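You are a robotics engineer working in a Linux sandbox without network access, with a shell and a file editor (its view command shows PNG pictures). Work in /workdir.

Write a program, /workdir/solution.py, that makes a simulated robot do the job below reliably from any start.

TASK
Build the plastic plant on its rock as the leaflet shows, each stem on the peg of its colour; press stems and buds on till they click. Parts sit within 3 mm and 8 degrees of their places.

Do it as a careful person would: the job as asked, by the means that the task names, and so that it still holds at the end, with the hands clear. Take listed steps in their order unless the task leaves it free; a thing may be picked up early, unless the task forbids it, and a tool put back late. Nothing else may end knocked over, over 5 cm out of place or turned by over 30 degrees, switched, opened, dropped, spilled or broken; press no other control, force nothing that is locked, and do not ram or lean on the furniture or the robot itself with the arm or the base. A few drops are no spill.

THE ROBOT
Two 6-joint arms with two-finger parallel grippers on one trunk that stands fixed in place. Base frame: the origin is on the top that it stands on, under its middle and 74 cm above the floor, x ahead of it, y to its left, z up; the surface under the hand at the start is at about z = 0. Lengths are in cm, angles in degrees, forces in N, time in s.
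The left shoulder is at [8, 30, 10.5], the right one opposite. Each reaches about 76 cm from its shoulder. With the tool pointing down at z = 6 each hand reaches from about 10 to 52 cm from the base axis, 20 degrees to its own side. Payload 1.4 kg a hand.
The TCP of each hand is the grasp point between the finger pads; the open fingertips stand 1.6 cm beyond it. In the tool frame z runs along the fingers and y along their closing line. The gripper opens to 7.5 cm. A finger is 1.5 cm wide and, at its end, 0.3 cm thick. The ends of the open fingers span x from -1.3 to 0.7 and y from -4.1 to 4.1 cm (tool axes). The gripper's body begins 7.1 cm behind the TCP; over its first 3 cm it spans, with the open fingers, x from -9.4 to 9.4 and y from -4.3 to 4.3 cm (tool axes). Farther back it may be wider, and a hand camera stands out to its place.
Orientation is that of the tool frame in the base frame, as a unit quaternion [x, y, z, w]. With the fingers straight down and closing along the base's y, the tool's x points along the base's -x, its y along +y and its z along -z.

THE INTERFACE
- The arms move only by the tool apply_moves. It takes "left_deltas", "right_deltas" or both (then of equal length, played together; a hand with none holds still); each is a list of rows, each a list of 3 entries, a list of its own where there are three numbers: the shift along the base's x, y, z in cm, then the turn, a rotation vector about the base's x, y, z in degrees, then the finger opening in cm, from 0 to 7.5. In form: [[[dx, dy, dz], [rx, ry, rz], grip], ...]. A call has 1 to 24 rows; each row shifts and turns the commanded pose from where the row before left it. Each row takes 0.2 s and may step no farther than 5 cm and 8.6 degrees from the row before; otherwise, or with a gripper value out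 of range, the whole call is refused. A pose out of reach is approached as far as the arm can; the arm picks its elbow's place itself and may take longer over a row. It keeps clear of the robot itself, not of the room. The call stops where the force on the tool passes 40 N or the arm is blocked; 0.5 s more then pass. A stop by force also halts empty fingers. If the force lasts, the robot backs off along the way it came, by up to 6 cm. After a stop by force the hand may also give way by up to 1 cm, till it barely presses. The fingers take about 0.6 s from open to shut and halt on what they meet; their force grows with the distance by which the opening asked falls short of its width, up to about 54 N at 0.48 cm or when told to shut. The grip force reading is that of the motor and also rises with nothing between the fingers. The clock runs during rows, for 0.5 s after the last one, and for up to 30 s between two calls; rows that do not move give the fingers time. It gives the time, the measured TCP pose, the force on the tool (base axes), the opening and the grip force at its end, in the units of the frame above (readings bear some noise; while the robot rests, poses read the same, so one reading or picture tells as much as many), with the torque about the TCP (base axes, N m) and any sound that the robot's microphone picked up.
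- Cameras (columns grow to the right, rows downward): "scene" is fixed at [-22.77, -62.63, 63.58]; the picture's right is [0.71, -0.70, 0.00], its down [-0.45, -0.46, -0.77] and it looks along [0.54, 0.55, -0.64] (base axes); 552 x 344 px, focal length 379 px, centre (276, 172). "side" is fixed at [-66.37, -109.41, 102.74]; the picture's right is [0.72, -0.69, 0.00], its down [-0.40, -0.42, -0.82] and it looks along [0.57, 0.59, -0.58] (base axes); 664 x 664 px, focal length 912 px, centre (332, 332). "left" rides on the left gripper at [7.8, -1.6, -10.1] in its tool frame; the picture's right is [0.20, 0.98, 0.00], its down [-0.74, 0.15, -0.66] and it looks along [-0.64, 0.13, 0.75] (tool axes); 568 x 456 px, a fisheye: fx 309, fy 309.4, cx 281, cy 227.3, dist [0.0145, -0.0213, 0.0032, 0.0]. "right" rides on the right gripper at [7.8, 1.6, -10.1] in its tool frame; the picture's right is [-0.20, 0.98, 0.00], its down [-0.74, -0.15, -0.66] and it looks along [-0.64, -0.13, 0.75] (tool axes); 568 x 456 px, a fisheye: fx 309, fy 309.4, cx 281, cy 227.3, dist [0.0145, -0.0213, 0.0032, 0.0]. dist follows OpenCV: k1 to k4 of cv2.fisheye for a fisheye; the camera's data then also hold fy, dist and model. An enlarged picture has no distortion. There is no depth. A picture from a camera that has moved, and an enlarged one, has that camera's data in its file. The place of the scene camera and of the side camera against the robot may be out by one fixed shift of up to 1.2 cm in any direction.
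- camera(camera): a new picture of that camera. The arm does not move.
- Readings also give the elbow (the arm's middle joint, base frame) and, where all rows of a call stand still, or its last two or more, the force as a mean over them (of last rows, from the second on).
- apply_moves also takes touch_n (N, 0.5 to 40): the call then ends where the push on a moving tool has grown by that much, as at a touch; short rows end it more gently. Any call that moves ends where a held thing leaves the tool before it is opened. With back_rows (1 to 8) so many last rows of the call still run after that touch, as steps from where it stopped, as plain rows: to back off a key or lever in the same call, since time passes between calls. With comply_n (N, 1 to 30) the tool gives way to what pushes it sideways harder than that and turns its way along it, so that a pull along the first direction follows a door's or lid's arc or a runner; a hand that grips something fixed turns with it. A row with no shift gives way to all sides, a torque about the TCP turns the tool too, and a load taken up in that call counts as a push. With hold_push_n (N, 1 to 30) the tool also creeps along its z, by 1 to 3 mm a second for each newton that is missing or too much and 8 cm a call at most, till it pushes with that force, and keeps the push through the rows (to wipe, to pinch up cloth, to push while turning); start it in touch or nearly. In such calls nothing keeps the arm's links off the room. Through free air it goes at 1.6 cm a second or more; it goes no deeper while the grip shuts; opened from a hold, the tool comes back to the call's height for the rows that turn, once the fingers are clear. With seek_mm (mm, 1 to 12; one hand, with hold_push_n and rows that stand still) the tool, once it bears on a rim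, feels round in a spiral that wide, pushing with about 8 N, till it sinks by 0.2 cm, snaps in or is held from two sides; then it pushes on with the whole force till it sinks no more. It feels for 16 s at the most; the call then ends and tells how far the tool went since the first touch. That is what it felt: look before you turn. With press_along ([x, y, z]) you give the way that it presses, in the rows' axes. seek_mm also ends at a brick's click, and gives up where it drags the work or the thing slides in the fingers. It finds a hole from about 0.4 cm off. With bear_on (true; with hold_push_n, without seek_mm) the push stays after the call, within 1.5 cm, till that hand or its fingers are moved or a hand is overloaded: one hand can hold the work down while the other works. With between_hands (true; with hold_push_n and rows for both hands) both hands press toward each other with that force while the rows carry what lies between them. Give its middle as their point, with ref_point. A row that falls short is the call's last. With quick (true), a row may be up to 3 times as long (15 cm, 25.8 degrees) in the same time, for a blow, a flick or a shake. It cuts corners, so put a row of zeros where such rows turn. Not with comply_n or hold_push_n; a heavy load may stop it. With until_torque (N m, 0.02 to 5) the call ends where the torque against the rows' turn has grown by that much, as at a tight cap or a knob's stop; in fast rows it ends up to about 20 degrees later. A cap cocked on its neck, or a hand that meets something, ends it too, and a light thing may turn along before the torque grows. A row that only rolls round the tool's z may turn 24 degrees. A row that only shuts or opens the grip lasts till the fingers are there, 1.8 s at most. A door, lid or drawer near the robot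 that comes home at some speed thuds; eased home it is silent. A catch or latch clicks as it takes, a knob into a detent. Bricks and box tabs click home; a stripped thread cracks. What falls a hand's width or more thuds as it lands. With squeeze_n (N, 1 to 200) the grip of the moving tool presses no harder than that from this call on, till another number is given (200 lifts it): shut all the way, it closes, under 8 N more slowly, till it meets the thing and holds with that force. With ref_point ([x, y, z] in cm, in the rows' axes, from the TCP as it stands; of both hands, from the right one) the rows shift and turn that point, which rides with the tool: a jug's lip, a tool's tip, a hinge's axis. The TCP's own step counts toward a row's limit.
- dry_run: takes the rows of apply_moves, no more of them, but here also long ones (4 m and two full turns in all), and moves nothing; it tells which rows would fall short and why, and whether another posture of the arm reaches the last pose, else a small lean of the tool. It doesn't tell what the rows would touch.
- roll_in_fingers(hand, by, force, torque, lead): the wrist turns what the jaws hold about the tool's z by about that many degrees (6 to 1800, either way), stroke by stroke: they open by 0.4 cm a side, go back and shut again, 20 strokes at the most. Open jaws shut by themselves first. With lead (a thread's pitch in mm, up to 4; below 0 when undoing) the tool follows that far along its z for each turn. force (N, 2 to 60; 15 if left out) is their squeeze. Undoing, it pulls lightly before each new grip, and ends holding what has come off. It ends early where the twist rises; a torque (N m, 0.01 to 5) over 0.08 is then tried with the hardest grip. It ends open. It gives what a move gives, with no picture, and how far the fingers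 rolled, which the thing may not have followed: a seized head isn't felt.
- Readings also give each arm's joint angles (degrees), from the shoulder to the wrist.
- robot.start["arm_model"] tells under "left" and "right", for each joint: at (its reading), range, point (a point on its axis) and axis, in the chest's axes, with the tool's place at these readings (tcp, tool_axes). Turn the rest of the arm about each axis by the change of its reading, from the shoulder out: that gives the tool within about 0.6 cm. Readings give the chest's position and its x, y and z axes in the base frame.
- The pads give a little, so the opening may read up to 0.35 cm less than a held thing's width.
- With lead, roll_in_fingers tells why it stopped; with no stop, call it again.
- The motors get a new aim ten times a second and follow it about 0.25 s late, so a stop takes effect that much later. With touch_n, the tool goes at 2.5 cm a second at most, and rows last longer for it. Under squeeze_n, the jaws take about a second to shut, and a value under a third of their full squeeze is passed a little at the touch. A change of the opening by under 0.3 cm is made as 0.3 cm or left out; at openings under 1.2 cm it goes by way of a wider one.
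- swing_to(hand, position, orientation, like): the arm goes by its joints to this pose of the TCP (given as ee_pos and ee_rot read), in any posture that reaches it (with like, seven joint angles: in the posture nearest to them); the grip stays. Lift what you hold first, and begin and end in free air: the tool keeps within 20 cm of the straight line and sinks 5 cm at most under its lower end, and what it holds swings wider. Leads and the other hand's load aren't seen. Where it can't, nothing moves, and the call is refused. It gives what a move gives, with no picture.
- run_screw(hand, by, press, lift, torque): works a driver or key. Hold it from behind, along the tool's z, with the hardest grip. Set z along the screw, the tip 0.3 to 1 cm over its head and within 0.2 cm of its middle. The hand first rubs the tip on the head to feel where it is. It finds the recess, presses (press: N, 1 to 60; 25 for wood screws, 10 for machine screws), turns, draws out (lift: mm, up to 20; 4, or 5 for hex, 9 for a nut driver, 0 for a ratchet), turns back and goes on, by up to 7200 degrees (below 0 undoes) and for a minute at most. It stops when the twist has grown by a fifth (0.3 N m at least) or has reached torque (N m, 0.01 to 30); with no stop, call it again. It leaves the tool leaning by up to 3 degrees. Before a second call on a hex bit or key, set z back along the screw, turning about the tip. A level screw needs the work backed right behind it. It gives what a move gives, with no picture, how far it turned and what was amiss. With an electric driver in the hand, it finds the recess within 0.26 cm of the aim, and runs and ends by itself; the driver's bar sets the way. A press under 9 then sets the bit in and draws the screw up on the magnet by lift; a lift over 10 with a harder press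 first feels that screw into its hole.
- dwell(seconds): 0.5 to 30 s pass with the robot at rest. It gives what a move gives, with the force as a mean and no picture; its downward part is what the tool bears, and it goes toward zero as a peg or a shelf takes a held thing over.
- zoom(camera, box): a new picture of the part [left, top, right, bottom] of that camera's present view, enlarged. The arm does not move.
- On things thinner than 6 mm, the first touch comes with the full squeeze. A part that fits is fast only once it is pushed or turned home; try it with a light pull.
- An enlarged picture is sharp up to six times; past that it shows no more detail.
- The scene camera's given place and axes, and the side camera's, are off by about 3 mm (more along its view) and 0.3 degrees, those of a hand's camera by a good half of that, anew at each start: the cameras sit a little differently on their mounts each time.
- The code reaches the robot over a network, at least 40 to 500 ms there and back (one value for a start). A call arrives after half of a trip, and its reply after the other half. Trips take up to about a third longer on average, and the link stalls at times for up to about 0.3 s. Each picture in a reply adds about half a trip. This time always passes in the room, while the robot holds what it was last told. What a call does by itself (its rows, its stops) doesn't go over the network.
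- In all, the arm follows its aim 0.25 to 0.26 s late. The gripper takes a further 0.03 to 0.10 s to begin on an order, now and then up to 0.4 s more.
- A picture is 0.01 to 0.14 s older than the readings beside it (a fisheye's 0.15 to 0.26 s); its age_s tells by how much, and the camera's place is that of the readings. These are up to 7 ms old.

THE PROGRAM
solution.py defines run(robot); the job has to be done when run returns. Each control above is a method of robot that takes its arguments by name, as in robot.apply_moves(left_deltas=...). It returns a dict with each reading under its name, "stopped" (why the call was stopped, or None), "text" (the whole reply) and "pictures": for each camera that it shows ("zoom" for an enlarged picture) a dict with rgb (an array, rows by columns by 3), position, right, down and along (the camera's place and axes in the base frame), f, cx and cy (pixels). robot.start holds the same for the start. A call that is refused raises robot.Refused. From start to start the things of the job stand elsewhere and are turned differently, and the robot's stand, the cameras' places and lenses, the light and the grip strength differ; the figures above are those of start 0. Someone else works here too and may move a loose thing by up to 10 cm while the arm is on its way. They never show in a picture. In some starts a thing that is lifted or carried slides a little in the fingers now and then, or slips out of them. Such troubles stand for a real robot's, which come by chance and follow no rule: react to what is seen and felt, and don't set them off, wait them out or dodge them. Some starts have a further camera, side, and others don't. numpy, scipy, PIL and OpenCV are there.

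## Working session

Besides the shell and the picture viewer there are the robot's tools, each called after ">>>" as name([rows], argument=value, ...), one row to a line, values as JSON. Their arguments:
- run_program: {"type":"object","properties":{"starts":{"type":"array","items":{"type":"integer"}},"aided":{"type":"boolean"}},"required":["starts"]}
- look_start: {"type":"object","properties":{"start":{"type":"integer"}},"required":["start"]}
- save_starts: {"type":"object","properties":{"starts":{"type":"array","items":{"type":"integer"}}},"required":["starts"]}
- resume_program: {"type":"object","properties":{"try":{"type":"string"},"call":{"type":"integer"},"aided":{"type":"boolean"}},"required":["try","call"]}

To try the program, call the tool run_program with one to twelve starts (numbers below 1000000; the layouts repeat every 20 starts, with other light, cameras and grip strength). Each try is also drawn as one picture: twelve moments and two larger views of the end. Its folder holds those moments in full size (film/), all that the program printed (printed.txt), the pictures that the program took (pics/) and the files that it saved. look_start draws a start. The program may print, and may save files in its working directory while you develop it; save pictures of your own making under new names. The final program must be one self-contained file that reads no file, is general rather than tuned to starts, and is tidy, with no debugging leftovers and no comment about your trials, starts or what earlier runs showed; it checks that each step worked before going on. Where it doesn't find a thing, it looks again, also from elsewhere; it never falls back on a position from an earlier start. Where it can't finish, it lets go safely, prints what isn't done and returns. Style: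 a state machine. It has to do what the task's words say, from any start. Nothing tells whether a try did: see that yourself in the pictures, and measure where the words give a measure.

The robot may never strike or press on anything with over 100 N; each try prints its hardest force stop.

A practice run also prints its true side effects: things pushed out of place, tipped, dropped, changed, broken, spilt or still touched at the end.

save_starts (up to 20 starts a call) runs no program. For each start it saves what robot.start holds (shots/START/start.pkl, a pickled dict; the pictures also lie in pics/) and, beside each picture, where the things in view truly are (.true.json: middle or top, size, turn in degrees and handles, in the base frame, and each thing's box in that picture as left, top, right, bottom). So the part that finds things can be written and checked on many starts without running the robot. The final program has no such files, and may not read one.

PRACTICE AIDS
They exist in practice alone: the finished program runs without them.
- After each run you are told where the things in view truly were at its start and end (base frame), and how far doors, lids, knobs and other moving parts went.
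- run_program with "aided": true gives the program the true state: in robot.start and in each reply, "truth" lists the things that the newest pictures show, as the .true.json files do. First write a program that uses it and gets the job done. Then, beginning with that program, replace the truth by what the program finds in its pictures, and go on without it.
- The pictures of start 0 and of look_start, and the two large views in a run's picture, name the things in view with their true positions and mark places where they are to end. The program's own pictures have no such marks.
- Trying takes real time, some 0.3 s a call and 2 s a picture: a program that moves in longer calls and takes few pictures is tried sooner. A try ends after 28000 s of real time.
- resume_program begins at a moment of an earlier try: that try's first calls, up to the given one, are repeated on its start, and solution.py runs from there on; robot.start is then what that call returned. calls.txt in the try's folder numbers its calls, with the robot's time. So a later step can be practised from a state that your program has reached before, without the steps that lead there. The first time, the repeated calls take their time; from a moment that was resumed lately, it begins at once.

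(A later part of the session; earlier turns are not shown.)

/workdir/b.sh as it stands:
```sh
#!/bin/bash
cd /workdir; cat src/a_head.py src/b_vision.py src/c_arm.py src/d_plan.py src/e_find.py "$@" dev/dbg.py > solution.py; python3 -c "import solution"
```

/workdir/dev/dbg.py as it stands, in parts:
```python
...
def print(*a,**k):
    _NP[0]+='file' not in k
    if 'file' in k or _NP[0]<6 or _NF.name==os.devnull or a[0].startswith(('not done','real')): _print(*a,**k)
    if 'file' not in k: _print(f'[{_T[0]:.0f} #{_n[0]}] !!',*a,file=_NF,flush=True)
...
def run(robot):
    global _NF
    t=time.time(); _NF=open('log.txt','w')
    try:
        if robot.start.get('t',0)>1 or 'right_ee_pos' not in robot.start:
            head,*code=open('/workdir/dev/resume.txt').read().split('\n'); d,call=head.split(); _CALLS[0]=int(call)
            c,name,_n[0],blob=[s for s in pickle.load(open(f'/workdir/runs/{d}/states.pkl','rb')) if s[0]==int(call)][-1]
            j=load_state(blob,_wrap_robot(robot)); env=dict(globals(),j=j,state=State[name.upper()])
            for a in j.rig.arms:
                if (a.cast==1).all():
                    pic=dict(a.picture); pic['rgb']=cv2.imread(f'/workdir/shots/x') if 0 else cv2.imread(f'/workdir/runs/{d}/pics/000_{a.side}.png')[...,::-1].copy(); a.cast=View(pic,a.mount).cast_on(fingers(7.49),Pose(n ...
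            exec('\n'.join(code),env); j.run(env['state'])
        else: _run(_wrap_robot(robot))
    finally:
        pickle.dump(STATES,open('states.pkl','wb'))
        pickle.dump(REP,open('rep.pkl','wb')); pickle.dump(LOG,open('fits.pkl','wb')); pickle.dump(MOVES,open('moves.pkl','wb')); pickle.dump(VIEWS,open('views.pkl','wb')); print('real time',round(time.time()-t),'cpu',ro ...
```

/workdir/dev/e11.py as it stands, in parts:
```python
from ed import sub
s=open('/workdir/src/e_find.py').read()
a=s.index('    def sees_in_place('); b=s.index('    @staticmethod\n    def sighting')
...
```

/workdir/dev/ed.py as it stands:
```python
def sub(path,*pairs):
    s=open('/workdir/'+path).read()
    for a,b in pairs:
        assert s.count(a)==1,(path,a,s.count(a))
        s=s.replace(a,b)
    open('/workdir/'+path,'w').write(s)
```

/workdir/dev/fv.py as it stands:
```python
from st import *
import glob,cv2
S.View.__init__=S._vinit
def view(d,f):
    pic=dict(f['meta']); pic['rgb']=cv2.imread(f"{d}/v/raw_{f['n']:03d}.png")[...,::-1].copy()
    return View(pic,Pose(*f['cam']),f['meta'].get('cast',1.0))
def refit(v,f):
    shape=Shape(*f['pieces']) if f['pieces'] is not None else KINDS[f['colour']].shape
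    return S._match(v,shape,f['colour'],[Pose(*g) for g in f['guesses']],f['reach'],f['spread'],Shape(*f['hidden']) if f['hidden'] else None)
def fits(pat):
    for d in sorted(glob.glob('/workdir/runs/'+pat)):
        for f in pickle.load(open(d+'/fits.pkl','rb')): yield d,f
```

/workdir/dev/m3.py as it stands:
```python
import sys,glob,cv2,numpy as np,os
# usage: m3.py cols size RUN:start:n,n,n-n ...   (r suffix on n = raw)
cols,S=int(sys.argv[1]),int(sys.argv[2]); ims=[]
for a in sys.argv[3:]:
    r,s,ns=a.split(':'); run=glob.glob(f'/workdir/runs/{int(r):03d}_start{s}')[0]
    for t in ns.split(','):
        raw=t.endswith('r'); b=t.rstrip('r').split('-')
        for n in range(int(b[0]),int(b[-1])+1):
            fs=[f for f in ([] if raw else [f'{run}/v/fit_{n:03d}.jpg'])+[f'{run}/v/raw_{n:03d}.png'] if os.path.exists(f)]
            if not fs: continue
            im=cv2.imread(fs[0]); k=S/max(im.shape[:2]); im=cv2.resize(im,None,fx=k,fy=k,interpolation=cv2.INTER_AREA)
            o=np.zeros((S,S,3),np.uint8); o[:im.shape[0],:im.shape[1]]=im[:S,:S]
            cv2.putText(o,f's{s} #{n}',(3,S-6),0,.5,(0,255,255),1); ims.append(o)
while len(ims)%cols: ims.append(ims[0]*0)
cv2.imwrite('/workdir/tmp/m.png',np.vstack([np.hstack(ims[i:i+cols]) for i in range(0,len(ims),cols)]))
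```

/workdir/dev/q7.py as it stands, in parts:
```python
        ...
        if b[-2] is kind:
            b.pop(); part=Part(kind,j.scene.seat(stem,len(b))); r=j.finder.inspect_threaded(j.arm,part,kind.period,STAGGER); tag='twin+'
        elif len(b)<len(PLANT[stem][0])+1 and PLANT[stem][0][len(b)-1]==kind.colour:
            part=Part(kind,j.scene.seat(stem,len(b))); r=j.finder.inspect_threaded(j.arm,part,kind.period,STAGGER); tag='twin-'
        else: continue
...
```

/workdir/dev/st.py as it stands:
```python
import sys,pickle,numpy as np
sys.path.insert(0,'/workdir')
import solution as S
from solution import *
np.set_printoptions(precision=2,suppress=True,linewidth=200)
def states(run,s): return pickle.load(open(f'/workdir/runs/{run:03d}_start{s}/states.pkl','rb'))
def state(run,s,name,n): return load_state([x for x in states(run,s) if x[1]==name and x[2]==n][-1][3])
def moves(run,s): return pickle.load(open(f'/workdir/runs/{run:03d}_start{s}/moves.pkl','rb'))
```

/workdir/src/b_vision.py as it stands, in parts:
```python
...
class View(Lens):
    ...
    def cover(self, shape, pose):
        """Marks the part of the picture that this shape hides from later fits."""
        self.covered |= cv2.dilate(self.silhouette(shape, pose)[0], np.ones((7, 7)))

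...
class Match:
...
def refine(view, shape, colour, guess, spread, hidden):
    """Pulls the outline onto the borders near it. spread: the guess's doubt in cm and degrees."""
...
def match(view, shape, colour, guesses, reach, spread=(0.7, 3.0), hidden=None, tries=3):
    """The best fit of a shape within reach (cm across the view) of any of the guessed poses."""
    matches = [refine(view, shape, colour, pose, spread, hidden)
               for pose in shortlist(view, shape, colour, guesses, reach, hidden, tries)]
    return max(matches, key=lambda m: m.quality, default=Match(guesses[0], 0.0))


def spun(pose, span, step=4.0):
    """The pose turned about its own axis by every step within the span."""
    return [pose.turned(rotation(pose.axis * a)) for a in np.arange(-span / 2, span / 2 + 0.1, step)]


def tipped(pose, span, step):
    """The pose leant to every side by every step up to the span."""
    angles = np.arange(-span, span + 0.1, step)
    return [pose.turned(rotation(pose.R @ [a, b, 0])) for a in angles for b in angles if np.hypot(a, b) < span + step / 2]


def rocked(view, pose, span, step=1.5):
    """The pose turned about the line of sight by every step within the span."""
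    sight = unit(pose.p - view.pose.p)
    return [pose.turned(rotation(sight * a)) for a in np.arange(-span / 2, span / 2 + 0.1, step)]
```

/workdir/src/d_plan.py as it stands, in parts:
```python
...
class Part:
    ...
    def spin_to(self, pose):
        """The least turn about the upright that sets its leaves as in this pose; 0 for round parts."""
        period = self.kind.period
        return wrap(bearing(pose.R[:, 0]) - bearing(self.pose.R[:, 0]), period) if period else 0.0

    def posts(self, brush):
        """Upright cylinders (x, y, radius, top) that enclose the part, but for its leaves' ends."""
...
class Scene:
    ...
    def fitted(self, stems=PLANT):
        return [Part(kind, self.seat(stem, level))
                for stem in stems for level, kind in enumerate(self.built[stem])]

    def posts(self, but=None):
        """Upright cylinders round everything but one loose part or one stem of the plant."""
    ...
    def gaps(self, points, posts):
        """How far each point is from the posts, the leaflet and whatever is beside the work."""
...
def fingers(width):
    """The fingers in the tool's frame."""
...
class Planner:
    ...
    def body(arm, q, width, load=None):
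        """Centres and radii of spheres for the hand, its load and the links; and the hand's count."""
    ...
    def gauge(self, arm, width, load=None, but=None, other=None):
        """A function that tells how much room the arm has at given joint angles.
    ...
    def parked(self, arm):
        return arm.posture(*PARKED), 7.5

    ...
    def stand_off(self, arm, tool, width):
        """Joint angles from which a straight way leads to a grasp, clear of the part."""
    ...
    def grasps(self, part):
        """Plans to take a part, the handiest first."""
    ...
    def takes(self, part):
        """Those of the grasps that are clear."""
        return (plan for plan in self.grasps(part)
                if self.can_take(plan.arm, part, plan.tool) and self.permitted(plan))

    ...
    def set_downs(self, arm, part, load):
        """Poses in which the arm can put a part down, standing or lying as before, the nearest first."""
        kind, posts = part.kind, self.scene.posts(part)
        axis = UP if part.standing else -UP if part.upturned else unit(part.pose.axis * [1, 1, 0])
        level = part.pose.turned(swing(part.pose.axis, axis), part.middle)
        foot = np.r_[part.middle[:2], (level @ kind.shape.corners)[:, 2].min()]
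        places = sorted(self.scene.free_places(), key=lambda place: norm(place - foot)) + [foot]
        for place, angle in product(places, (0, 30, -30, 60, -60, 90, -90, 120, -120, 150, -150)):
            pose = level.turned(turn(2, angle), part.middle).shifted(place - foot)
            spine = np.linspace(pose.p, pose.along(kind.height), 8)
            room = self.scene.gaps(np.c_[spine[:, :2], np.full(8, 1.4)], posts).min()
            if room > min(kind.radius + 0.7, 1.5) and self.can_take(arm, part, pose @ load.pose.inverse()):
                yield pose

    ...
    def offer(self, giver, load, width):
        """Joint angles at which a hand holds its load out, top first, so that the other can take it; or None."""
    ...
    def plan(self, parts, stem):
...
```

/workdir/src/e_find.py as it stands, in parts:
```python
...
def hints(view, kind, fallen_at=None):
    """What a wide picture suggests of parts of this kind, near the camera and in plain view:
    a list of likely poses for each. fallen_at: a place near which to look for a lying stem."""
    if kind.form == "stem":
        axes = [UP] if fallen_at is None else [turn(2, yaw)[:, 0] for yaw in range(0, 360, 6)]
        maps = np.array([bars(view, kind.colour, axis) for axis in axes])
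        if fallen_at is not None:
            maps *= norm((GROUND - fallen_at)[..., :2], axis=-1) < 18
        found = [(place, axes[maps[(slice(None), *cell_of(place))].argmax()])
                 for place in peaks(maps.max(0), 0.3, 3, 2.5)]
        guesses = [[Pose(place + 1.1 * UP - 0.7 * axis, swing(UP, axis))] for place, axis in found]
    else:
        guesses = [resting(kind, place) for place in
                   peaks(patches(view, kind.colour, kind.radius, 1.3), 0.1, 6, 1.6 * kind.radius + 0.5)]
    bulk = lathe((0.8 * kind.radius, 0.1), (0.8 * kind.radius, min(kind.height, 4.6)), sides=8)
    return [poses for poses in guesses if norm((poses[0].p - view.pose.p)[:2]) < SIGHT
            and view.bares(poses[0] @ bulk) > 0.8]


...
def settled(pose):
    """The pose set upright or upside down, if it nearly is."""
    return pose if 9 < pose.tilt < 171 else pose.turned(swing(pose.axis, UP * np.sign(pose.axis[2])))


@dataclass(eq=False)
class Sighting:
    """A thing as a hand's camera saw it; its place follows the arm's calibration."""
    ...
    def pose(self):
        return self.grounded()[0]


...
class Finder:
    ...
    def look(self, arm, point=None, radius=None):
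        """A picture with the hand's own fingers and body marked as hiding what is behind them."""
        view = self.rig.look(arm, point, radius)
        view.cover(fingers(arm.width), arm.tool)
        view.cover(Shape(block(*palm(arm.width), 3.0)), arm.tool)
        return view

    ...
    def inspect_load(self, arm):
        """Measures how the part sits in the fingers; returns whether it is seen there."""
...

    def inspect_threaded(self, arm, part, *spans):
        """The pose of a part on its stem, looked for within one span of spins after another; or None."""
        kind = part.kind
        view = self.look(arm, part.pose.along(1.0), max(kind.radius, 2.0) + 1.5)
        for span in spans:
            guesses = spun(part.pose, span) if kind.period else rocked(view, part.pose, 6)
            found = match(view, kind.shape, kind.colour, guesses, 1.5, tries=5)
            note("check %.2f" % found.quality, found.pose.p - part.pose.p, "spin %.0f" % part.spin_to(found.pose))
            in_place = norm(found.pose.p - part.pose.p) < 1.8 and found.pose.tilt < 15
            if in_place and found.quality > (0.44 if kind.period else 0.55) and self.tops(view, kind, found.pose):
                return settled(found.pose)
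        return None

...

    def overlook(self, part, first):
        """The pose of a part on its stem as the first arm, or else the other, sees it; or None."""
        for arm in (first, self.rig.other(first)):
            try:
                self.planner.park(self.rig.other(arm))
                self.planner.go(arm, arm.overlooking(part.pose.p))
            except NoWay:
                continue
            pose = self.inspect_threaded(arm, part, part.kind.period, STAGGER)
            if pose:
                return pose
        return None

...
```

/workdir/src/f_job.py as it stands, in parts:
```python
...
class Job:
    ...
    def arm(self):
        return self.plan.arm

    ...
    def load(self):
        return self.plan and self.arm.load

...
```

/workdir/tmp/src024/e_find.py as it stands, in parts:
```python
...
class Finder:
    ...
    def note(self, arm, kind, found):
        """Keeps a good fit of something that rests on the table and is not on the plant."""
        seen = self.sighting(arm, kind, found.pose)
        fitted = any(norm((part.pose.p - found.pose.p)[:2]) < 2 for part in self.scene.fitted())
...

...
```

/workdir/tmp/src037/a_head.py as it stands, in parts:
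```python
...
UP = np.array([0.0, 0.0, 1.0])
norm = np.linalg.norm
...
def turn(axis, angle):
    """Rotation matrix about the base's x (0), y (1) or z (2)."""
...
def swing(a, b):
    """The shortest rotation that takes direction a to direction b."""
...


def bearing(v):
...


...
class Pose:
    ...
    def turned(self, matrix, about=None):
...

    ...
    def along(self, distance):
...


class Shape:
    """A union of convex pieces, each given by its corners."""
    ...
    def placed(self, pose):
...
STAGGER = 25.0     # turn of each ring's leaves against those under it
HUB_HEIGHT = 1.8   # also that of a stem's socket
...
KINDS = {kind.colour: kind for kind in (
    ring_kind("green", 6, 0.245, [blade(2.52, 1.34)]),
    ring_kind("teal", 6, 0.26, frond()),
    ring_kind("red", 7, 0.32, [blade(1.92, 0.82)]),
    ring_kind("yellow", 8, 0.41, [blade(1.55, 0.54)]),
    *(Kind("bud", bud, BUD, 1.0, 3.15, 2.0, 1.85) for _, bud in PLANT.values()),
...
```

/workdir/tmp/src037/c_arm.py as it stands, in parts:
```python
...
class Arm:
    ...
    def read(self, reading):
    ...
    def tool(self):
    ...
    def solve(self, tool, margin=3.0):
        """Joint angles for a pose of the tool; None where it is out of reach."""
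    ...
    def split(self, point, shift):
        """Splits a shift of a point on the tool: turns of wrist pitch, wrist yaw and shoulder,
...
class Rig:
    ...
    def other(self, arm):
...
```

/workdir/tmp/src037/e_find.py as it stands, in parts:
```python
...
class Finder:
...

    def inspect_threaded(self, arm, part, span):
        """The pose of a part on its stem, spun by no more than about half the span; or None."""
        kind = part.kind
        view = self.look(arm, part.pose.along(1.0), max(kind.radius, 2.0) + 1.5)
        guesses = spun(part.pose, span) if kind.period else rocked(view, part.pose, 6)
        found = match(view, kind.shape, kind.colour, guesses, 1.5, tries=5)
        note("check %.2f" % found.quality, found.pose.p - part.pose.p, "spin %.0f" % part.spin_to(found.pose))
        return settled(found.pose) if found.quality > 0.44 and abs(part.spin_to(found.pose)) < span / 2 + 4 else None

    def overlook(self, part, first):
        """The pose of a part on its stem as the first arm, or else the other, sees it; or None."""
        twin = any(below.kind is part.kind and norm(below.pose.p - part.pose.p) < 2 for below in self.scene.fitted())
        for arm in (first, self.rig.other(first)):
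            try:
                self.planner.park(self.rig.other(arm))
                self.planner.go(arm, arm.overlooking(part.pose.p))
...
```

```bash
cd /workdir/dev; cat > e18.py <<'E'
from ed import sub
s=open('/workdir/src/e_find.py').read()
a=s.index('    def inspect_threaded'); b=s.index('    def overlook')
sub('src/e_find.py',(s[a:b],'''    def inspect_threaded(self, arm, part, span):
        """The pose of a part on its stem, spun by no more than about half the span; or None."""
        kind = part.kind
        view = self.look(arm, part.pose.along(1.0), max(kind.radius, 2.0) + 1.5)
        guesses = spun(part.pose, span) if kind.period else rocked(view, part.pose, 6)
        twins = [below for below in self.scene.fitted() if below.kind is kind and norm(below.pose.p - part.pose.p) < 3]
        if twins:
            found = match_over(view, twins[-1], guesses)
        else:
            found = match(view, kind.shape, kind.colour, guesses, 1.5, tries=5)
        note("check %.2f" % found.quality, found.pose.p - part.pose.p, "spin %.0f" % part.spin_to(found.pose))
        in_place = norm(found.pose.p - part.pose.p) < 2.0 and found.pose.tilt < 15
        return settled(found.pose) if in_place and found.quality > (0.44 if kind.period else 0.55) else None

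'''),
('''self.inspect_threaded(arm, part, part.kind.period, STAGGER)''','''self.inspect_threaded(arm, part, part.kind.period)'''),
('''@dataclass(eq=False)
class Sighting:''','''def match_over(view, twin, guesses):
    """Fits a ring together with the like one under it, so that neither is taken for the other."""
    shape, colour, pairs = twin.kind.shape, twin.kind.colour, []
    for guess in guesses:
        under = shape.placed(Pose(-UP * HUB_HEIGHT, turn(2, Part(twin.kind, guess).spin_to(twin.pose))))
        pairs.append((match(view, Shape(*shape.pieces, *under.pieces), colour, [guess], 1.5, tries=1), under))
    both, under = max(pairs, key=lambda pair: pair[0].quality)
    alone = match(view, shape, colour, spun(twin.pose, 8), 1.5)
    note("twin %.2f %.2f" % (both.quality, alone.quality))
    if alone.quality > both.quality:
        return Match(both.pose, 0.0)
    return refine(view, shape, colour, both.pose, (0.2, 4.0), under)


@dataclass(eq=False)
class Sighting:'''),
('''        guesses = [[Pose(place + 1.1 * UP - 0.7 * axis, swing(UP, axis))] for place, axis in found]
''','''        # A standing stem looks much like one that lies pointing away, so standing is tried first.
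        guesses = [[Pose(place + 1.1 * UP - 0.7 * axis, swing(UP, axis))]
                   for place, seen in found for axis in [UP] + [seen] * (fallen_at is not None)]
'''))
sub('dev/q7.py',("inspect_threaded(j.arm,part,kind.period,STAGGER); tag='twin+'","inspect_threaded(j.arm,part,kind.period); tag='twin+'"),("inspect_threaded(j.arm,part,kind.period,STAGGER); tag='twin-'","inspect_threaded(j.arm,part,kind.period); tag='twin-'"))
E
python3 e18.py; cd ..; ./b.sh src/f_job.py; cd dev; (python3 q7.py '031_*' > ../tmp/a.txt &  time python3 q7.py '037_*' > ../tmp/b.txt; wait); sort ../tmp/a.txt ../tmp/b.txt | cut -c1-150
```

```text
twin+ 031:34 110 green 0.55 -3/-3 twin 0.90 0.54 check 0.87
twin+ 031:34 152 teal 0.65 -1/-1 twin 0.75 0.67 check 0.81
twin+ 031:34 168 teal 0.64 0/0 twin 0.62 0.55 check 0.63
twin+ 031:36 110 green 0.49 1/1 twin 0.84 0.54 check 0.76
twin+ 031:36 130 teal 0.63 -3/-3 twin 0.76 0.66 check 0.72
twin+ 031:36 152 teal 0.70 0/0 twin 0.65 0.57 check 0.56
twin+ 031:37 111 green 0.49 0/0 twin 0.78 0.54 check 0.72
twin+ 031:37 129 teal 0.63 -1/-1 twin 0.69 0.59 check 0.71
twin+ 031:37 147 teal 0.65 0/0 twin 0.56 0.45 check 0.52
twin+ 031:38 107 green 0.50 1/1 twin 0.88 0.54 check 0.86
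twin+ 031:38 125 teal 0.62 -1/-0 twin 0.69 0.64 check 0.66
twin+ 031:38 145 teal 0.65 0/0 twin 0.61 0.50 check 0.62
twin+ 031:39 109 green 0.50 1/1 twin 0.80 0.54 check 0.76
twin+ 031:39 127 teal 0.61 -1/-1 twin 0.73 0.62 check 0.72
twin+ 031:39 147 teal 0.69 1/0 twin 0.57 0.54 check 0.56
twin+ 031:42 131 green 0.48 2/2 twin 0.85 0.55 check 0.82
twin+ 031:42 153 teal 0.61 3/3 twin 0.75 0.66 check 0.74
twin+ 031:42 173 teal 0.63 1/0 twin 0.61 0.53 check 0.56
twin+ 031:45 125 green 0.48 0/-0 twin 0.77 0.58 check 0.77
twin+ 031:45 147 teal 0.59 2/2 twin 0.71 0.67 check 0.59
twin+ 031:45 165 teal 0.68 1/1 twin 0.60 0.50 check 0.58
twin+ 031:48 129 green 0.51 1/0 twin 0.90 0.53 check 0.91
twin+ 031:48 149 teal 0.60 -1/-1 twin 0.65 0.61 check 0.63
twin+ 031:48 171 teal 0.65 1/1 twin 0.59 0.43 check 0.60
twin+ 037:40 167 green 0.70 -11/-11 twin 0.82 0.65 check 0.89
twin+ 037:40 191 teal 0.65 -1/-1 twin 0.74 0.63 check 0.74
twin+ 037:40 213 teal 0.70 0/-0 twin 0.62 0.58 check 0.62
twin+ 037:43 299 green 0.57 0/0 twin 0.83 0.57 check 0.83
twin+ 037:43 341 teal 0.65 -1/-1 twin 0.85 0.69 check 0.85
twin+ 037:43 363 teal 0.68 0/-0 twin 0.64 0.53 check 0.60
twin+ 037:46 418 green 0.58 3/3 twin 0.95 0.57 check 0.94
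twin+ 037:46 454 teal 0.69 -2/-2 twin 0.73 0.63 check 0.85
twin+ 037:47 194 green 0.49 1/1 twin 0.84 0.56 check 0.75
twin+ 037:47 244 teal 0.61 None twin 0.64 0.65 check 0.00
twin+ 037:47 272 teal 0.69 1/1 twin 0.60 0.52 check 0.58
twin+ 037:49 136 green 0.53 0/0 twin 0.85 0.54 check 0.86
twin+ 037:49 156 teal 0.61 -1/-1 twin 0.67 0.64 check 0.74
twin+ 037:49 245 teal 0.67 -1/-1 twin 0.59 0.55 check 0.62
twin+ 037:55 379 green 0.51 None twin 0.60 0.63 check 0.00
twin+ 037:55 425 teal 0.68 -1/-1 twin 0.84 0.66 check 0.86
twin+ 037:55 448 teal 0.69 None twin 0.53 0.44 check 0.58
twin- 031:34 101 green 0.95 None twin 0.54 0.95 check 0.00
twin- 031:34 143 teal 0.83 None twin 0.47 0.82 check 0.00
twin- 031:34 161 teal 0.79 None twin 0.41 0.72 check 0.00
twin- 031:36 101 green 0.94 None twin 0.54 0.94 check 0.00
twin- 031:36 121 teal 0.87 None twin 0.46 0.79 check 0.00
twin- 031:36 139 teal 0.86 None twin 0.41 0.71 check 0.00
twin- 031:37 102 green 0.94 None twin 0.55 0.91 check 0.00
twin- 031:37 120 teal 0.78 None twin 0.42 0.72 check 0.00
twin- 031:37 138 teal 0.76 None twin 0.36 0.63 check 0.00
twin- 031:38 116 teal 0.84 None twin 0.44 0.78 check 0.00
twin- 031:38 134 teal 0.79 None twin 0.38 0.67 check 0.00
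twin- 031:38 98 green 0.95 None twin 0.55 0.95 check 0.00
twin- 031:39 118 teal 0.85 None twin 0.47 0.79 check 0.00
twin- 031:39 138 teal 0.83 None twin 0.41 0.69 check 0.00
twin- 031:39 98 green 0.95 None twin 0.56 0.95 check 0.00
twin- 031:42 118 green 0.95 None twin 0.55 0.95 check 0.00
twin- 031:42 142 teal 0.81 None twin 0.46 0.78 check 0.00
twin- 031:42 162 teal 0.73 None twin 0.37 0.64 check 0.00
twin- 031:45 116 green 0.96 None twin 0.52 0.96 check 0.00
twin- 031:45 134 teal 0.85 None twin 0.48 0.83 check 0.00
twin- 031:45 156 teal 0.82 None twin 0.41 0.67 check 0.00
twin- 031:48 138 teal 0.79 None twin 0.43 0.76 check 0.00
twin- 031:48 158 teal 0.74 None twin 0.34 0.59 check 0.00
twin- 031:48 94 green 0.94 None twin 0.55 0.95 check 0.00
twin- 037:40 116 green 0.96 None twin 0.52 0.96 check 0.00
twin- 037:40 176 teal 0.83 None twin 0.47 0.79 check 0.00
twin- 037:40 204 teal 0.83 None twin 0.42 0.72 check 0.00
twin- 037:43 283 green 0.95 None twin 0.55 0.95 check 0.00
twin- 037:43 332 teal 0.85 None twin 0.50 0.85 check 0.00
twin- 037:43 352 teal 0.83 None twin 0.41 0.70 check 0.00
twin- 037:46 407 green 0.96 None twin 0.54 0.96 check 0.00
twin- 037:46 445 teal 0.69 None twin 0.55 0.69 check 0.00
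twin- 037:47 157 green 0.95 None twin 0.56 0.93 check 0.00
twin- 037:47 207 teal 0.86 None twin 0.46 0.76 check 0.00
twin- 037:47 255 teal 0.83 None twin 0.39 0.63 check 0.00
twin- 037:49 123 green 0.95 None twin 0.55 0.95 check 0.00
twin- 037:49 147 teal 0.83 None twin 0.47 0.81 check 0.00
twin- 037:49 203 teal 0.82 None twin 0.46 0.80 check 0.00
twin- 037:55 370 green 0.70 -25/-26 twin 0.90 0.70 check 0.95
twin- 037:55 388 teal 0.83 None twin 0.47 0.83 check 0.00
twin- 037:55 437 teal 0.80 None twin 0.37 0.64 check 0.00
real	0m50.507s
user	0m49.088s
sys	0m1.175s
```

```bash
cd /workdir/dev; python3 - <<'E'
from ed import sub
sub('src/e_find.py',("alone.quality > both.quality:","alone.quality > both.quality + 0.12:"))
E
cd ..; ./b.sh src/f_job.py; cd dev; cat > q8.py <<'E'
from fv import *
import time
S.match=S._match
def vw(run,s,n):
    d=f'/workdir/runs/{run:03d}_start{s}'; f=[v for v in pickle.load(open(d+'/views.pkl','rb')) if v['n']==n][0]; return view(d,f),f
print('lying black')
V=pickle.load(open('/workdir/runs/037_start46/views.pkl','rb'))
for f in V:
    if 50<f['n']<100 and f['meta'].get('model')=='fisheye':
        v,_=vw(37,46,f['n']); t=time.time(); k=KINDS['black']
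        for g in hints(v,k,np.array([34,29,4.])):
            gs=tipped(g[0],12,2) if g[0].tilt>5 else rocked(v,g[0],9)
            m=match(v,k.shape,'black',gs,1.8,(1.,2.)); print(f['n'],g[0].p,'%.0f %.0f'%(g[0].tilt,bearing(g[0].axis)),'%.2f'%m.quality,m.pose.p,'%.0f'%m.pose.tilt)
print('slid')
j=state(37,49,'recover',50); v,f=vw(37,49,51); a=j.arm; v.cover(fingers(a.width),a.tool); j.finder.look=lambda *x:v; S.note=print
print(j.finder.inspect_load(a))
for s,n in((47,389),(40,316)):
    j=state(37,s,'choose',n); j.planner.permitted=lambda p:True; t=time.time()
    ps=[p for p in j.scene.loose if p.kind is j.kind]; print([(p.pose.p,p.pose.tilt,bearing(p.pose.axis)) for p in ps],j.scene.bounds)
    try:
        p=j.planner.plan(ps,j.stem); print(p.arm.side,p.part.rough,p.tool.p,p.tool.axis,j.scene.brush,next(j.planner.set_downs(p.arm,p.part,p.load)).p,time.time()-t)
    except NoWay as e: print(e)
E
python3 q8.py
```

```text
lying blackTraceback (most recent call last):
  File "/workdir/dev/q8.py", line 13, in <module>
    m=match(v,k.shape,'black',gs,1.8,(1.,2.)); print(f['n'],g[0].p,'%.0f %.0f'%(g[0].tilt,bearing(g[0].axis)),'%.2f'%m.quality,m.pose.p,'%.0f'%m.pose.tilt)
  File "/workdir/solution.py", line 2223, in match
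    _draw(view,shape,m.pose,hidden,(255,0,255) if colour not in('purple','pink','red') else (0,255,0))
    ~~~~~^^^^^^^^^^^^^^^^^^^^^^^^^^^^^^^^^^^^^^^^^^^^^^^^^^^^^^^^^^^^^^^^^^^^^^^^^^^^^^^^^^^^^^^^^^^^^
  File "/workdir/solution.py", line 2210, in _draw
    u=np.round(view.project(pose@pts)).astype(int); view.dbg[u[:,1],u[:,0]]=col
                                                    ^^^^^^^^
AttributeError: 'View' object has no attribute 'dbg'
```

```bash
cd /workdir/dev; sed -i 's/^S.match=S._match/match=S.match=S._match/' q8.py; python3 q8.py
```

```text
lying black
51 [35.25 30.25  0.4 ] 0 0 0.38 [35.52 30.68  0.54] 3
51 [34.73 29.78  1.1 ] 90 42 0.96 [34.97 30.04  1.47] 98
63 [34.75 29.5   0.4 ] 0 0 0.27 [33.8  28.35  0.04] 0
63 [34.23 29.03  1.1 ] 90 42 1.00 [34.56 29.5   1.43] 100
63 [39.25 34.    0.4 ] 0 0 0.28 [38.43 33.71 -0.22] 3
63 [38.55 34.    1.1 ] 90 0 0.25 [37.79 33.75  0.47] 96
76 [33.5  28.25  0.4 ] 0 0 0.29 [33.68 28.77  0.27] 3
76 [32.98 27.78  1.1 ] 90 42 0.81 [32.78 27.74  1.66] 101
76 [30.5 36.   0.4] 0 0 0.61 [29.36 36.19  0.04] 0
76 [31.14 35.72  1.1 ] 90 156 0.19 [30.77 35.76  1.01] 93
76 [26.   42.25  0.4 ] 0 0 0.75 [25.51 41.63 -0.26] 1
76 [25.85 42.93  1.1 ] 90 -78 0.20 [25.76 42.77  0.71] 91
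80 [34.5 30.   0.4] 0 0 0.32 [34.14 29.81  0.04] 1
80 [33.98 29.53  1.1 ] 90 42 1.00 [34.48 30.02  1.69] 99
80 [44.25 17.25  0.4 ] 0 0 0.67 [44.7  17.12  0.75] 2
80 [43.55 17.32  1.1 ] 90 -6 0.75 [43.34 17.28  0.91] 96
80 [39.5 17.5  0.4] 0 0 0.63 [39.47 18.09  0.1 ] 0
80 [40.2 17.5  1.1] 90 180 0.62 [40.19 17.41  0.87] 84
83 [35.25 30.25  0.4 ] 0 0 0.72 [35.44 30.59  0.58] 7
83 [34.73 29.78  1.1 ] 90 42 0.98 [34.99 29.97  1.18] 83
95 [34.25 28.25  0.4 ] 0 0 0.27 [33.73 28.3   0.22] 1
95 [33.78 27.73  1.1 ] 90 48 1.00 [34.52 29.39  1.37] 96
95 [36.  30.5  0.4] 0 0 0.29 [35.61 30.12 -0.06] 2
95 [35.48 30.03  1.1 ] 90 42 1.00 [34.95 29.48  0.8 ] 98
slid
load 0.95 [-0.1   0.13 -1.5 ] turn 3 0.31
True
[(array([47.75, -7.38,  1.08]), np.float64(81.79758566596932), np.float64(21.85036140430569))] (np.float64(52.6954621126272), np.float64(-42.21805061955103), np.float64(30.78020133101867))
right True [49.13 -7.05  2.6 ] [ 0.06  0.25 -0.97] 0 [ 31.88 -19.48   1.28] 0.16630053520202637
[(array([ 34.58, -19.02,   2.28]), np.float64(154.5217932676784), np.float64(157.42863091609425))] (np.float64(50.77278836567575), np.float64(-43.12848694978996), np.float64(25.357239824175902))
no hand can take the part
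```

```bash
cd /workdir/dev; cat > q9.py <<'E'
from fv import *
j=state(37,40,'choose',316); P=j.planner; P.permitted=lambda p:True
part=[p for p in j.scene.loose if p.kind is j.kind and p.upturned][0]; j.scene.verge=20; j.scene.brush=1.2
print([(p.kind.colour,p.pose.p.round(1)) for p in j.scene.loose]); part.rough=True
R=[]
for p in P.grasps(part):
    q=p.arm.solve(p.tool); g=P.gauge(p.arm,part.opening,None,part,P.parked(j.rig.other(p.arm)))(q)
    pts,r,n=P.body(p.arm,q,part.opening); gp=j.scene.gaps(pts,j.scene.posts(part))-r
    R.append((g,p.arm.side,p.tool.axis,p.tool.R[:,1],pts[gp.argmin()],p.tool.p,P.stand_off(p.arm,p.tool,part.opening) is not None))
for r in sorted(R,key=lambda r:-r[0])[:8]: print(r)
print(len(list(P.takes(part))))
E
python3 q9.py
```

```text
[('yellow', array([ 26.8, -32.2,   0.4])), ('red', array([ 34.6, -19. ,   2.3])), ('yellow', array([ 34.4, -40.6,   0.4])), ('yellow', array([ 35.2, -23.7,   0.4])), ('orange', array([ 40.6, -42.7,   0.4])), ('purple', array([ 40.2, -28.9,   1.1])), ('pink', array([ 45.8, -35. ,   1.3]))]
(np.float64(1.1973845839465813), 'right', array([-0.07,  0.25, -0.97]), array([0.97, 0.26, 0.  ]), array([ 37.25, -18.57,   0.9 ]), array([ 34.31, -19.21,   2.61]), True)
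(np.float64(1.1500000000000077), 'right', array([-0.18,  0.68, -0.71]), array([-0.97, -0.26,  0.  ]), array([ 31.37, -19.82,   0.85]), array([ 34.43, -19.65,   2.5 ]), True)
(np.float64(1.1499999999999988), 'right', array([-0.13,  0.48, -0.87]), array([-0.97, -0.26,  0.  ]), array([ 31.42, -20.  ,   0.85]), array([ 34.36, -19.41,   2.61]), True)
(np.float64(0.8863142238158863), 'right', array([-0.23,  0.45, -0.87]), array([-0.89, -0.45,  0.  ]), array([ 36.55, -16.83,   1.5 ]), array([ 34.47, -19.36,   2.61]), True)
(np.float64(0.8860727859686612), 'right', array([-0.12,  0.23, -0.97]), array([0.89, 0.45, 0.  ]), array([ 36.55, -16.83,   1.23]), array([ 34.38, -19.19,   2.61]), True)
(np.float64(0.8787782145929812), 'right', array([-0.04,  0.71, -0.71]), array([-1.  , -0.05,  0.  ]), array([ 31.19, -18.28,   1.77]), array([ 34.26, -19.68,   2.5 ]), True)
(np.float64(0.8673456063939433), 'right', array([-0.03,  0.5 , -0.87]), array([-1.  , -0.05,  0.  ]), array([ 31.18, -18.27,   1.5 ]), array([ 34.25, -19.42,   2.61]), True)
(np.float64(0.8671034656263048), 'right', array([-0.01,  0.26, -0.97]), array([1.  , 0.05, 0.  ]), array([ 31.18, -18.27,   1.23]), array([ 34.24, -19.23,   2.61]), True)
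8
```

```bash
cd /workdir/dev; python3 - <<'E'
from ed import sub
sub('src/d_plan.py',("        level = part.pose.turned(swing(part.pose.axis, axis), part.middle)\n","        level = part.pose if part.rough else part.pose.turned(swing(part.pose.axis, axis), part.middle)\n"))
E
cd ..; ./b.sh src/f_job.py; cd dev; python3 q8.py | tail -4; python3 - <<'E'
from st import *
for s,lo,hi in((40,300,320),(47,384,392),(46,48,52),(49,205,236),(55,44,47),(55,335,340),(43,36,40)):
    print(s,[(c,name,n) for c,name,n,_ in states(37,s) if lo<=n<=hi])
E
```

```text
[(array([47.75, -7.38,  1.08]), np.float64(81.79758566596932), np.float64(21.85036140430569))] (np.float64(52.6954621126272), np.float64(-42.21805061955103), np.float64(30.78020133101867))
right True [49.13 -7.05  2.6 ] [ 0.06  0.25 -0.97] 0 [ 32.21 -18.74   0.98] 0.17223739624023438
[(array([ 34.58, -19.02,   2.28]), np.float64(154.5217932676784), np.float64(157.42863091609425))] (np.float64(50.77278836567575), np.float64(-43.12848694978996), np.float64(25.357239824175902))
right True [ 34.25 -19.42   2.61] [-0.03  0.5  -0.87] 1.2 [ 26.71 -24.77   2.45] 0.889662504196167
40 [(1074, 'choose', 300), (1079, 'grasp', 301), (1082, 'recover', 301), (1084, 'survey', 301), (1124, 'choose', 316), (1124, 'recover', 316), (1124, 'survey', 316)]
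47 [(1222, 'carry', 384), (1227, 'recover', 385), (1229, 'survey', 385), (1241, 'choose', 389), (1241, 'recover', 389), (1241, 'survey', 389)]
46 [(133, 'recover', 50), (135, 'survey', 50)]
49 [(677, 'carry', 205), (690, 'recover', 208), (692, 'survey', 208), (797, 'grasp', 234), (804, 'release', 235)]
55 [(114, 'recover', 45), (116, 'survey', 45)]
55 [(793, 'recover', 338), (795, 'survey', 338)]
43 [(70, 'choose', 38), (74, 'recover', 39), (74, 'survey', 39)]
```

```bash
cd /workdir; sed -n '1,3p;133,135p' runs/037_start46/calls.txt | cut -c1-200; cat dev/resume.txt; ls runs/037_start46 | head -20
```

```text
1 4.3 s apply_moves
2 5.0 s swing_to
3 9.4 s apply_moves
133 204.8 s apply_moves
134 206.4 s apply_moves
135 208.6 s apply_moves
032_start48 908
j.steps=j.steps[:1]
calls.txt
film
film.png
fits.pkl
log.txt
moves.pkl
pics
printed.txt
rep.pkl
solution.py
states.pkl
v
views.pkl
```

```bash
cd /workdir/dev; python3 - <<'E'
from ed import sub
sub('dev/dbg.py',("""            head,*code=open('/workdir/dev/resume.txt').read().split('\\n'); d,call=head.split(); _CALLS[0]=int(call)
""","""            def when(b):
                d,call=b.split('\\n')[0].split(); return abs(float(open(f'/workdir/runs/{d}/calls.txt').read().split('\\n')[int(call)-1].split()[1])-robot.start['t'])
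            head,*code=min(open('/workdir/dev/resume.txt').read().split('---\\n'),key=when).split('\\n'); d,call=head.split(); _CALLS[0]=int(call); print('resume',head)
"""))
E
cat > resume.txt <<'E'
037_start46 133
j.steps=j.steps[:1]
---
037_start55 114
j.steps=j.steps[:1]
E
cd ..; ./b.sh src/f_job.py
```

```text
(no output)
```

>>> resume_program(try="037_start46", call=133)

```text
start 46: the program ran to its end; ended at 292 s after 64 calls; force stops 0; side effects: none; picture: runs/038_start46/film.png
truly, at the start (base frame, cm): cast rock base middle [33.0, 22.0, 1.4], turned -90.0 degrees; broad green leaf ring middle [45.0, 38.8, 1.3], turned 90.0 degrees; feathery teal leaf ring middle [45.0, 46.7, 1.3], turned 113.0 degrees; feathery teal leaf ring middle [36.0, 46.7, 1.3], turned 136.0 degrees; red leaf ring middle [33.7, -2.7, 1.3], turned 159.0 degrees; small yellow leaf ring middle [33.8, -10.7, 1.3], turned -178.0 degrees; broad green leaf ring middle [36.0, 54.6, 1.3], turned 101.0 degrees; broad green leaf ring middle [36.0, 38.8, 1.3], turned 124.0 degrees; feathery teal leaf ring middle [27.0, 54.6, 1.3], turned 147.0 degrees; feathery teal leaf ring middle [27.0, 46.7, 1.3], turned 170.0 degrees; red leaf ring middle [9.8, -12.0, 0.9], turned 20.0 degrees; small yellow leaf ring middle [33.8, 5.3, 1.3], turned -144.0 degrees; broad green leaf ring middle [27.0, 38.8, 1.3], turned 112.0 degrees; red leaf ring middle [26.6, 5.4, 1.3], turned 135.0 degrees; small yellow leaf ring middle [26.7, -2.7, 1.3], turned 158.0 degrees; black plant stem middle [46.0, -10.7, 6.3], turned -90.0 degrees
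truly, at the end (base frame, cm): cast rock base middle [33.0, 22.0, 1.4], turned -90.0 degrees; broad green leaf ring middle [45.0, 38.8, 1.3], turned 90.0 degrees; feathery teal leaf ring middle [45.0, 46.7, 1.3], turned 113.0 degrees; feathery teal leaf ring middle [36.0, 46.7, 1.3], turned 136.0 degrees; red leaf ring middle [33.6, -2.8, 1.3], turned 159.0 degrees; small yellow leaf ring middle [33.7, -10.8, 1.3], turned -178.0 degrees; broad green leaf ring middle [36.0, 54.6, 1.3], turned 101.0 degrees; broad green leaf ring middle [36.0, 38.8, 1.3], turned 124.0 degrees; feathery teal leaf ring middle [27.0, 54.6, 1.3], turned 147.0 degrees; feathery teal leaf ring middle [27.0, 46.7, 1.3], turned 170.0 degrees; red leaf ring middle [9.8, -12.0, 0.9], turned 20.0 degrees; small yellow leaf ring middle [33.8, 5.2, 1.3], turned -145.0 degrees; broad green leaf ring middle [27.0, 38.8, 1.3], turned 112.0 degrees; red leaf ring middle [26.6, 5.3, 1.3], turned 134.0 degrees; small yellow leaf ring middle [26.6, -2.8, 1.3], turned 157.0 degrees; black plant stem middle [37.9, 33.4, 1.8], turned -47.0 degrees
resume 037_start46 133
choose: no hand can take the part
choose: no hand can take the part
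choose: no hand can take the part
choose: no hand can take the part
not done at the black peg: black stem
real time 91 cpu 22
```

>>> resume_program(try="037_start55", call=114)

```text
start 55: the program ran to its end; ended at 302 s after 62 calls; force stops 0; side effects: none; picture: runs/039_start55/film.png
truly, at the start (base frame, cm): cast rock base middle [33.0, 7.0, 1.4], turned -90.0 degrees; broad green leaf ring middle [45.0, 23.8, 1.3], turned 90.0 degrees; feathery teal leaf ring middle [45.0, 31.7, 1.3], turned 113.0 degrees; feathery teal leaf ring middle [36.0, 31.7, 1.3], turned 136.0 degrees; red leaf ring middle [33.7, -17.7, 1.3], turned 159.0 degrees; small yellow leaf ring middle [33.8, -25.7, 1.3], turned -178.0 degrees; broad green leaf ring middle [36.0, 39.6, 1.3], turned 101.0 degrees; broad green leaf ring middle [36.0, 23.8, 1.3], turned 124.0 degrees; feathery teal leaf ring middle [27.0, 39.6, 1.3], turned 147.0 degrees; feathery teal leaf ring middle [27.0, 31.7, 1.3], turned 170.0 degrees; red leaf ring middle [26.6, -25.7, 1.3], turned -167.0 degrees; small yellow leaf ring middle [33.8, -9.7, 1.3], turned -144.0 degrees; broad green leaf ring middle [27.0, 23.8, 1.3], turned 112.0 degrees; red leaf ring middle [26.6, -9.6, 1.3], turned 135.0 degrees; small yellow leaf ring middle [26.7, -17.7, 1.3], turned 158.0 degrees; black plant stem middle [46.0, -25.7, 6.3], turned -90.0 degrees
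truly, at the end (base frame, cm): cast rock base middle [33.1, 7.0, 1.4], turned -89.0 degrees; broad green leaf ring middle [45.0, 23.8, 1.3], turned 90.0 degrees; feathery teal leaf ring middle [45.0, 31.7, 1.3], turned 113.0 degrees; feathery teal leaf ring middle [36.0, 31.7, 1.3], turned 136.0 degrees; red leaf ring middle [33.7, -17.7, 1.3], turned 159.0 degrees; small yellow leaf ring middle [33.8, -25.7, 1.3], turned -178.0 degrees; broad green leaf ring middle [36.0, 39.6, 1.3], turned 101.0 degrees; broad green leaf ring middle [36.0, 23.8, 1.3], turned 124.0 degrees; feathery teal leaf ring middle [27.0, 39.6, 1.3], turned 147.0 degrees; feathery teal leaf ring middle [27.0, 31.7, 1.3], turned 170.0 degrees; red leaf ring middle [26.6, -25.7, 1.3], turned -167.0 degrees; small yellow leaf ring middle [33.8, -9.7, 1.3], turned -144.0 degrees; broad green leaf ring middle [27.0, 23.8, 1.3], turned 112.0 degrees; red leaf ring middle [26.6, -9.6, 1.3], turned 135.0 degrees; small yellow leaf ring middle [26.7, -17.7, 1.3], turned 158.0 degrees; black plant stem middle [46.0, -25.7, 6.3], turned -90.0 degrees
resume 037_start55 114
real time 123 cpu 3
```

```bash
cd /workdir; cut -c1-200 runs/038_start46/log.txt | head -30; cut -c1-200 runs/039_start55/log.txt
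```

```text
[0 #0] !! resume 037_start46 133
[0 #50] RECOVER
[222 #51] check 0.35 [-0.72  0.2   0.19] spin 0
[233 #52] check 0.33 [0.29 0.06 0.1 ] spin 0
[233 #52] SURVEY
[246 #55] CHOOSE
[246 #55] call 155
[246 #55] !! choose: no hand can take the part
[246 #55] RECOVER
[246 #55] SURVEY
[251 #58] CHOOSE
[251 #58] call 160
[251 #58] !! choose: no hand can take the part
[251 #58] RECOVER
[251 #58] SURVEY
[256 #61] CHOOSE
[256 #61] call 165
[256 #61] !! choose: no hand can take the part
[256 #61] RECOVER
[256 #61] SURVEY
[261 #64] CHOOSE
[261 #64] call 170
[261 #64] !! choose: no hand can take the part
[261 #64] RECOVER
[261 #64] SURVEY
[265 #67] CHOOSE
[265 #67] call 175
[265 #67] !! choose: no hand can take the part
[265 #67] RECOVER
[265 #67] SURVEY
[0 #0] !! resume 037_start55 114
[0 #45] RECOVER
[198 #46] check 0.98 [-0.17 -0.24  0.85] spin 0
[198 #46] CONFIRM
[198 #46] !! no click
[198 #46] APPROACH white white left [32.86  0.4   1.94] pitch 22 
[209 #47] check 0.47 [ 0.28 -0.15 -0.06] spin 0
[209 #47] CONFIRM
[209 #47] !! no click
[209 #47] APPROACH white white right [32.86  0.4   1.94] pitch 22 
[222 #48] check 0.98 [-0.15 -0.26  0.48] spin 0
[222 #48] GRASP
[229 #49] load 0.95 [-0.01 -0.12  0.13] turn 3 0.29
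[229 #49] PRESS
[229 #49] lean [ 2.07  0.11 -0.  ]
[231 #49] press 5 [-0.09  0.01 -0.22] [ 1.57  2.89 10.05] 0.29
[233 #49] press 8 [-0.11 -0.05 -0.33] [ 0.39  1.43 12.82] 0.29
[234 #49] press 11 [-0.13 -0.08 -0.38] [ 0.11  0.79 15.63] 0.29
[237 #49] press 14 [-0.17 -0.09 -0.45] [-0.3  -0.23 17.13] 0.27
[240 #49] press 17 [-0.21 -0.17 -0.54] [-1.35 -0.64 20.33] 0.27
[243 #49] press 20 [-0.39 -0.35 -0.75] [-1.3 -1.6 22.9] 0.29
[246 #49] press 23 [-0.48 -0.43 -1.2 ] [-1.24 -1.2  25.12] 0.29
[249 #49] press 26 [-0.54 -0.48 -1.27] [-0.9  -1.51 29.98] 0.29
[252 #49] press 29 [-0.53 -0.51 -1.34] [-1.76 -2.38 32.95] 0.29
[255 #49] press 32 [-0.58 -0.55 -1.41] [-1.81 -2.11 36.02] 0.29
[258 #49] RELEASE
[265 #50] check 1.00 [ 0.05 -0.26  0.32] spin 0
[265 #50] CONFIRM
[265 #50] !! no click
[265 #50] APPROACH white white right [32.86  0.4   1.94] pitch 22 
[270 #51] check 1.00 [-0.18 -0.42  0.25] spin 0
[270 #51] GRASP
[278 #52] load 1.00 [ 0.08 -0.01 -0.14] turn 2 0.31
[278 #52] PRESS
[278 #52] lean [-0.91  1.32  0.  ]
[279 #52] press 5 [-0.14 -0.06 -0.21] [-3.79 -3.63  5.96] 0.31
[281 #52] press 8 [-0.16 -0.07 -0.26] [-3.93 -3.29 10.04] 0.31
[282 #52] press 11 [-0.18 -0.07 -0.3 ] [-4.   -3.32 13.38] 0.31
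[285 #52]    >> None ['heard: snap']
[285 #52] press 14 [-0.21 -0.07 -0.42] [-3.69 -3.21 16.05] 0.31
[288 #52] RELEASE
[295 #53] check 0.99 [-0.17 -0.33  0.36] spin 0
[295 #53] CONFIRM
[295 #53] CHOOSE
[295 #53] call 174
[301 #53] !! real time 123 cpu 3
```

```bash
cd /workdir/dev; python3 m3.py 4 400 39:55:46-49; cat > q10.py <<'E'
from fv import *
import sys
j=state(38,46,'choose',55); P=j.planner; P.permitted=lambda p:True
part=[p for p in j.scene.loose if p.kind is j.kind][0]; j.scene.verge=20; j.scene.brush=1.2
print(part.pose.p,part.pose.tilt,bearing(part.pose.axis),j.scene.bounds,j.scene.rock.p)
R=[]
for p in P.grasps(part):
    q=p.arm.solve(p.tool); g=P.gauge(p.arm,part.opening,None,part,P.parked(j.rig.other(p.arm)))(q)
    pts,r,n=P.body(p.arm,q,part.opening); gp=j.scene.gaps(pts,j.scene.posts(part))-r
    R.append((round(g,2),p.arm.side,p.tool.axis,pts[gp.argmin()],p.tool.p,P.stand_off(p.arm,p.tool,part.opening) is not None,P.offer(p.arm,p.load,1.4) is not None))
for r in sorted(R,key=lambda r:-r[0])[:8]: print(r)
print(len(list(P.takes(part))))
E
python3 q10.py
```

```text
[34.49 29.71  2.16] 97.71860883902151 39.46793908058799 (np.float64(50.22112368929688), np.float64(-12.239773098883475), np.float64(54.10515622727784)) [33.43 21.99  1.95]
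(np.float64(0.29), 'left', array([ 0.03,  0.03, -1.  ]), array([33.72, 31.02,  1.59]), array([35.18, 30.28,  3.24]), True, True)
(np.float64(0.22), 'left', array([-0.13, -0.11, -0.99]), array([34.65, 31.78,  1.52]), array([35.37, 30.43,  3.21]), True, True)
(np.float64(0.14), 'left', array([ 0.23,  0.19, -0.95]), array([33.82, 31.1 ,  1.44]), array([34.94, 30.08,  3.2 ]), True, True)
(np.float64(0.13), 'left', array([-0.26, -0.21, -0.94]), array([34.57, 31.72,  1.43]), array([35.52, 30.56,  3.15]), True, True)
(np.float64(0.03), 'left', array([ 0.41,  0.34, -0.85]), array([33.96, 31.21,  1.33]), array([34.71, 29.89,  3.08]), True, True)
0
```

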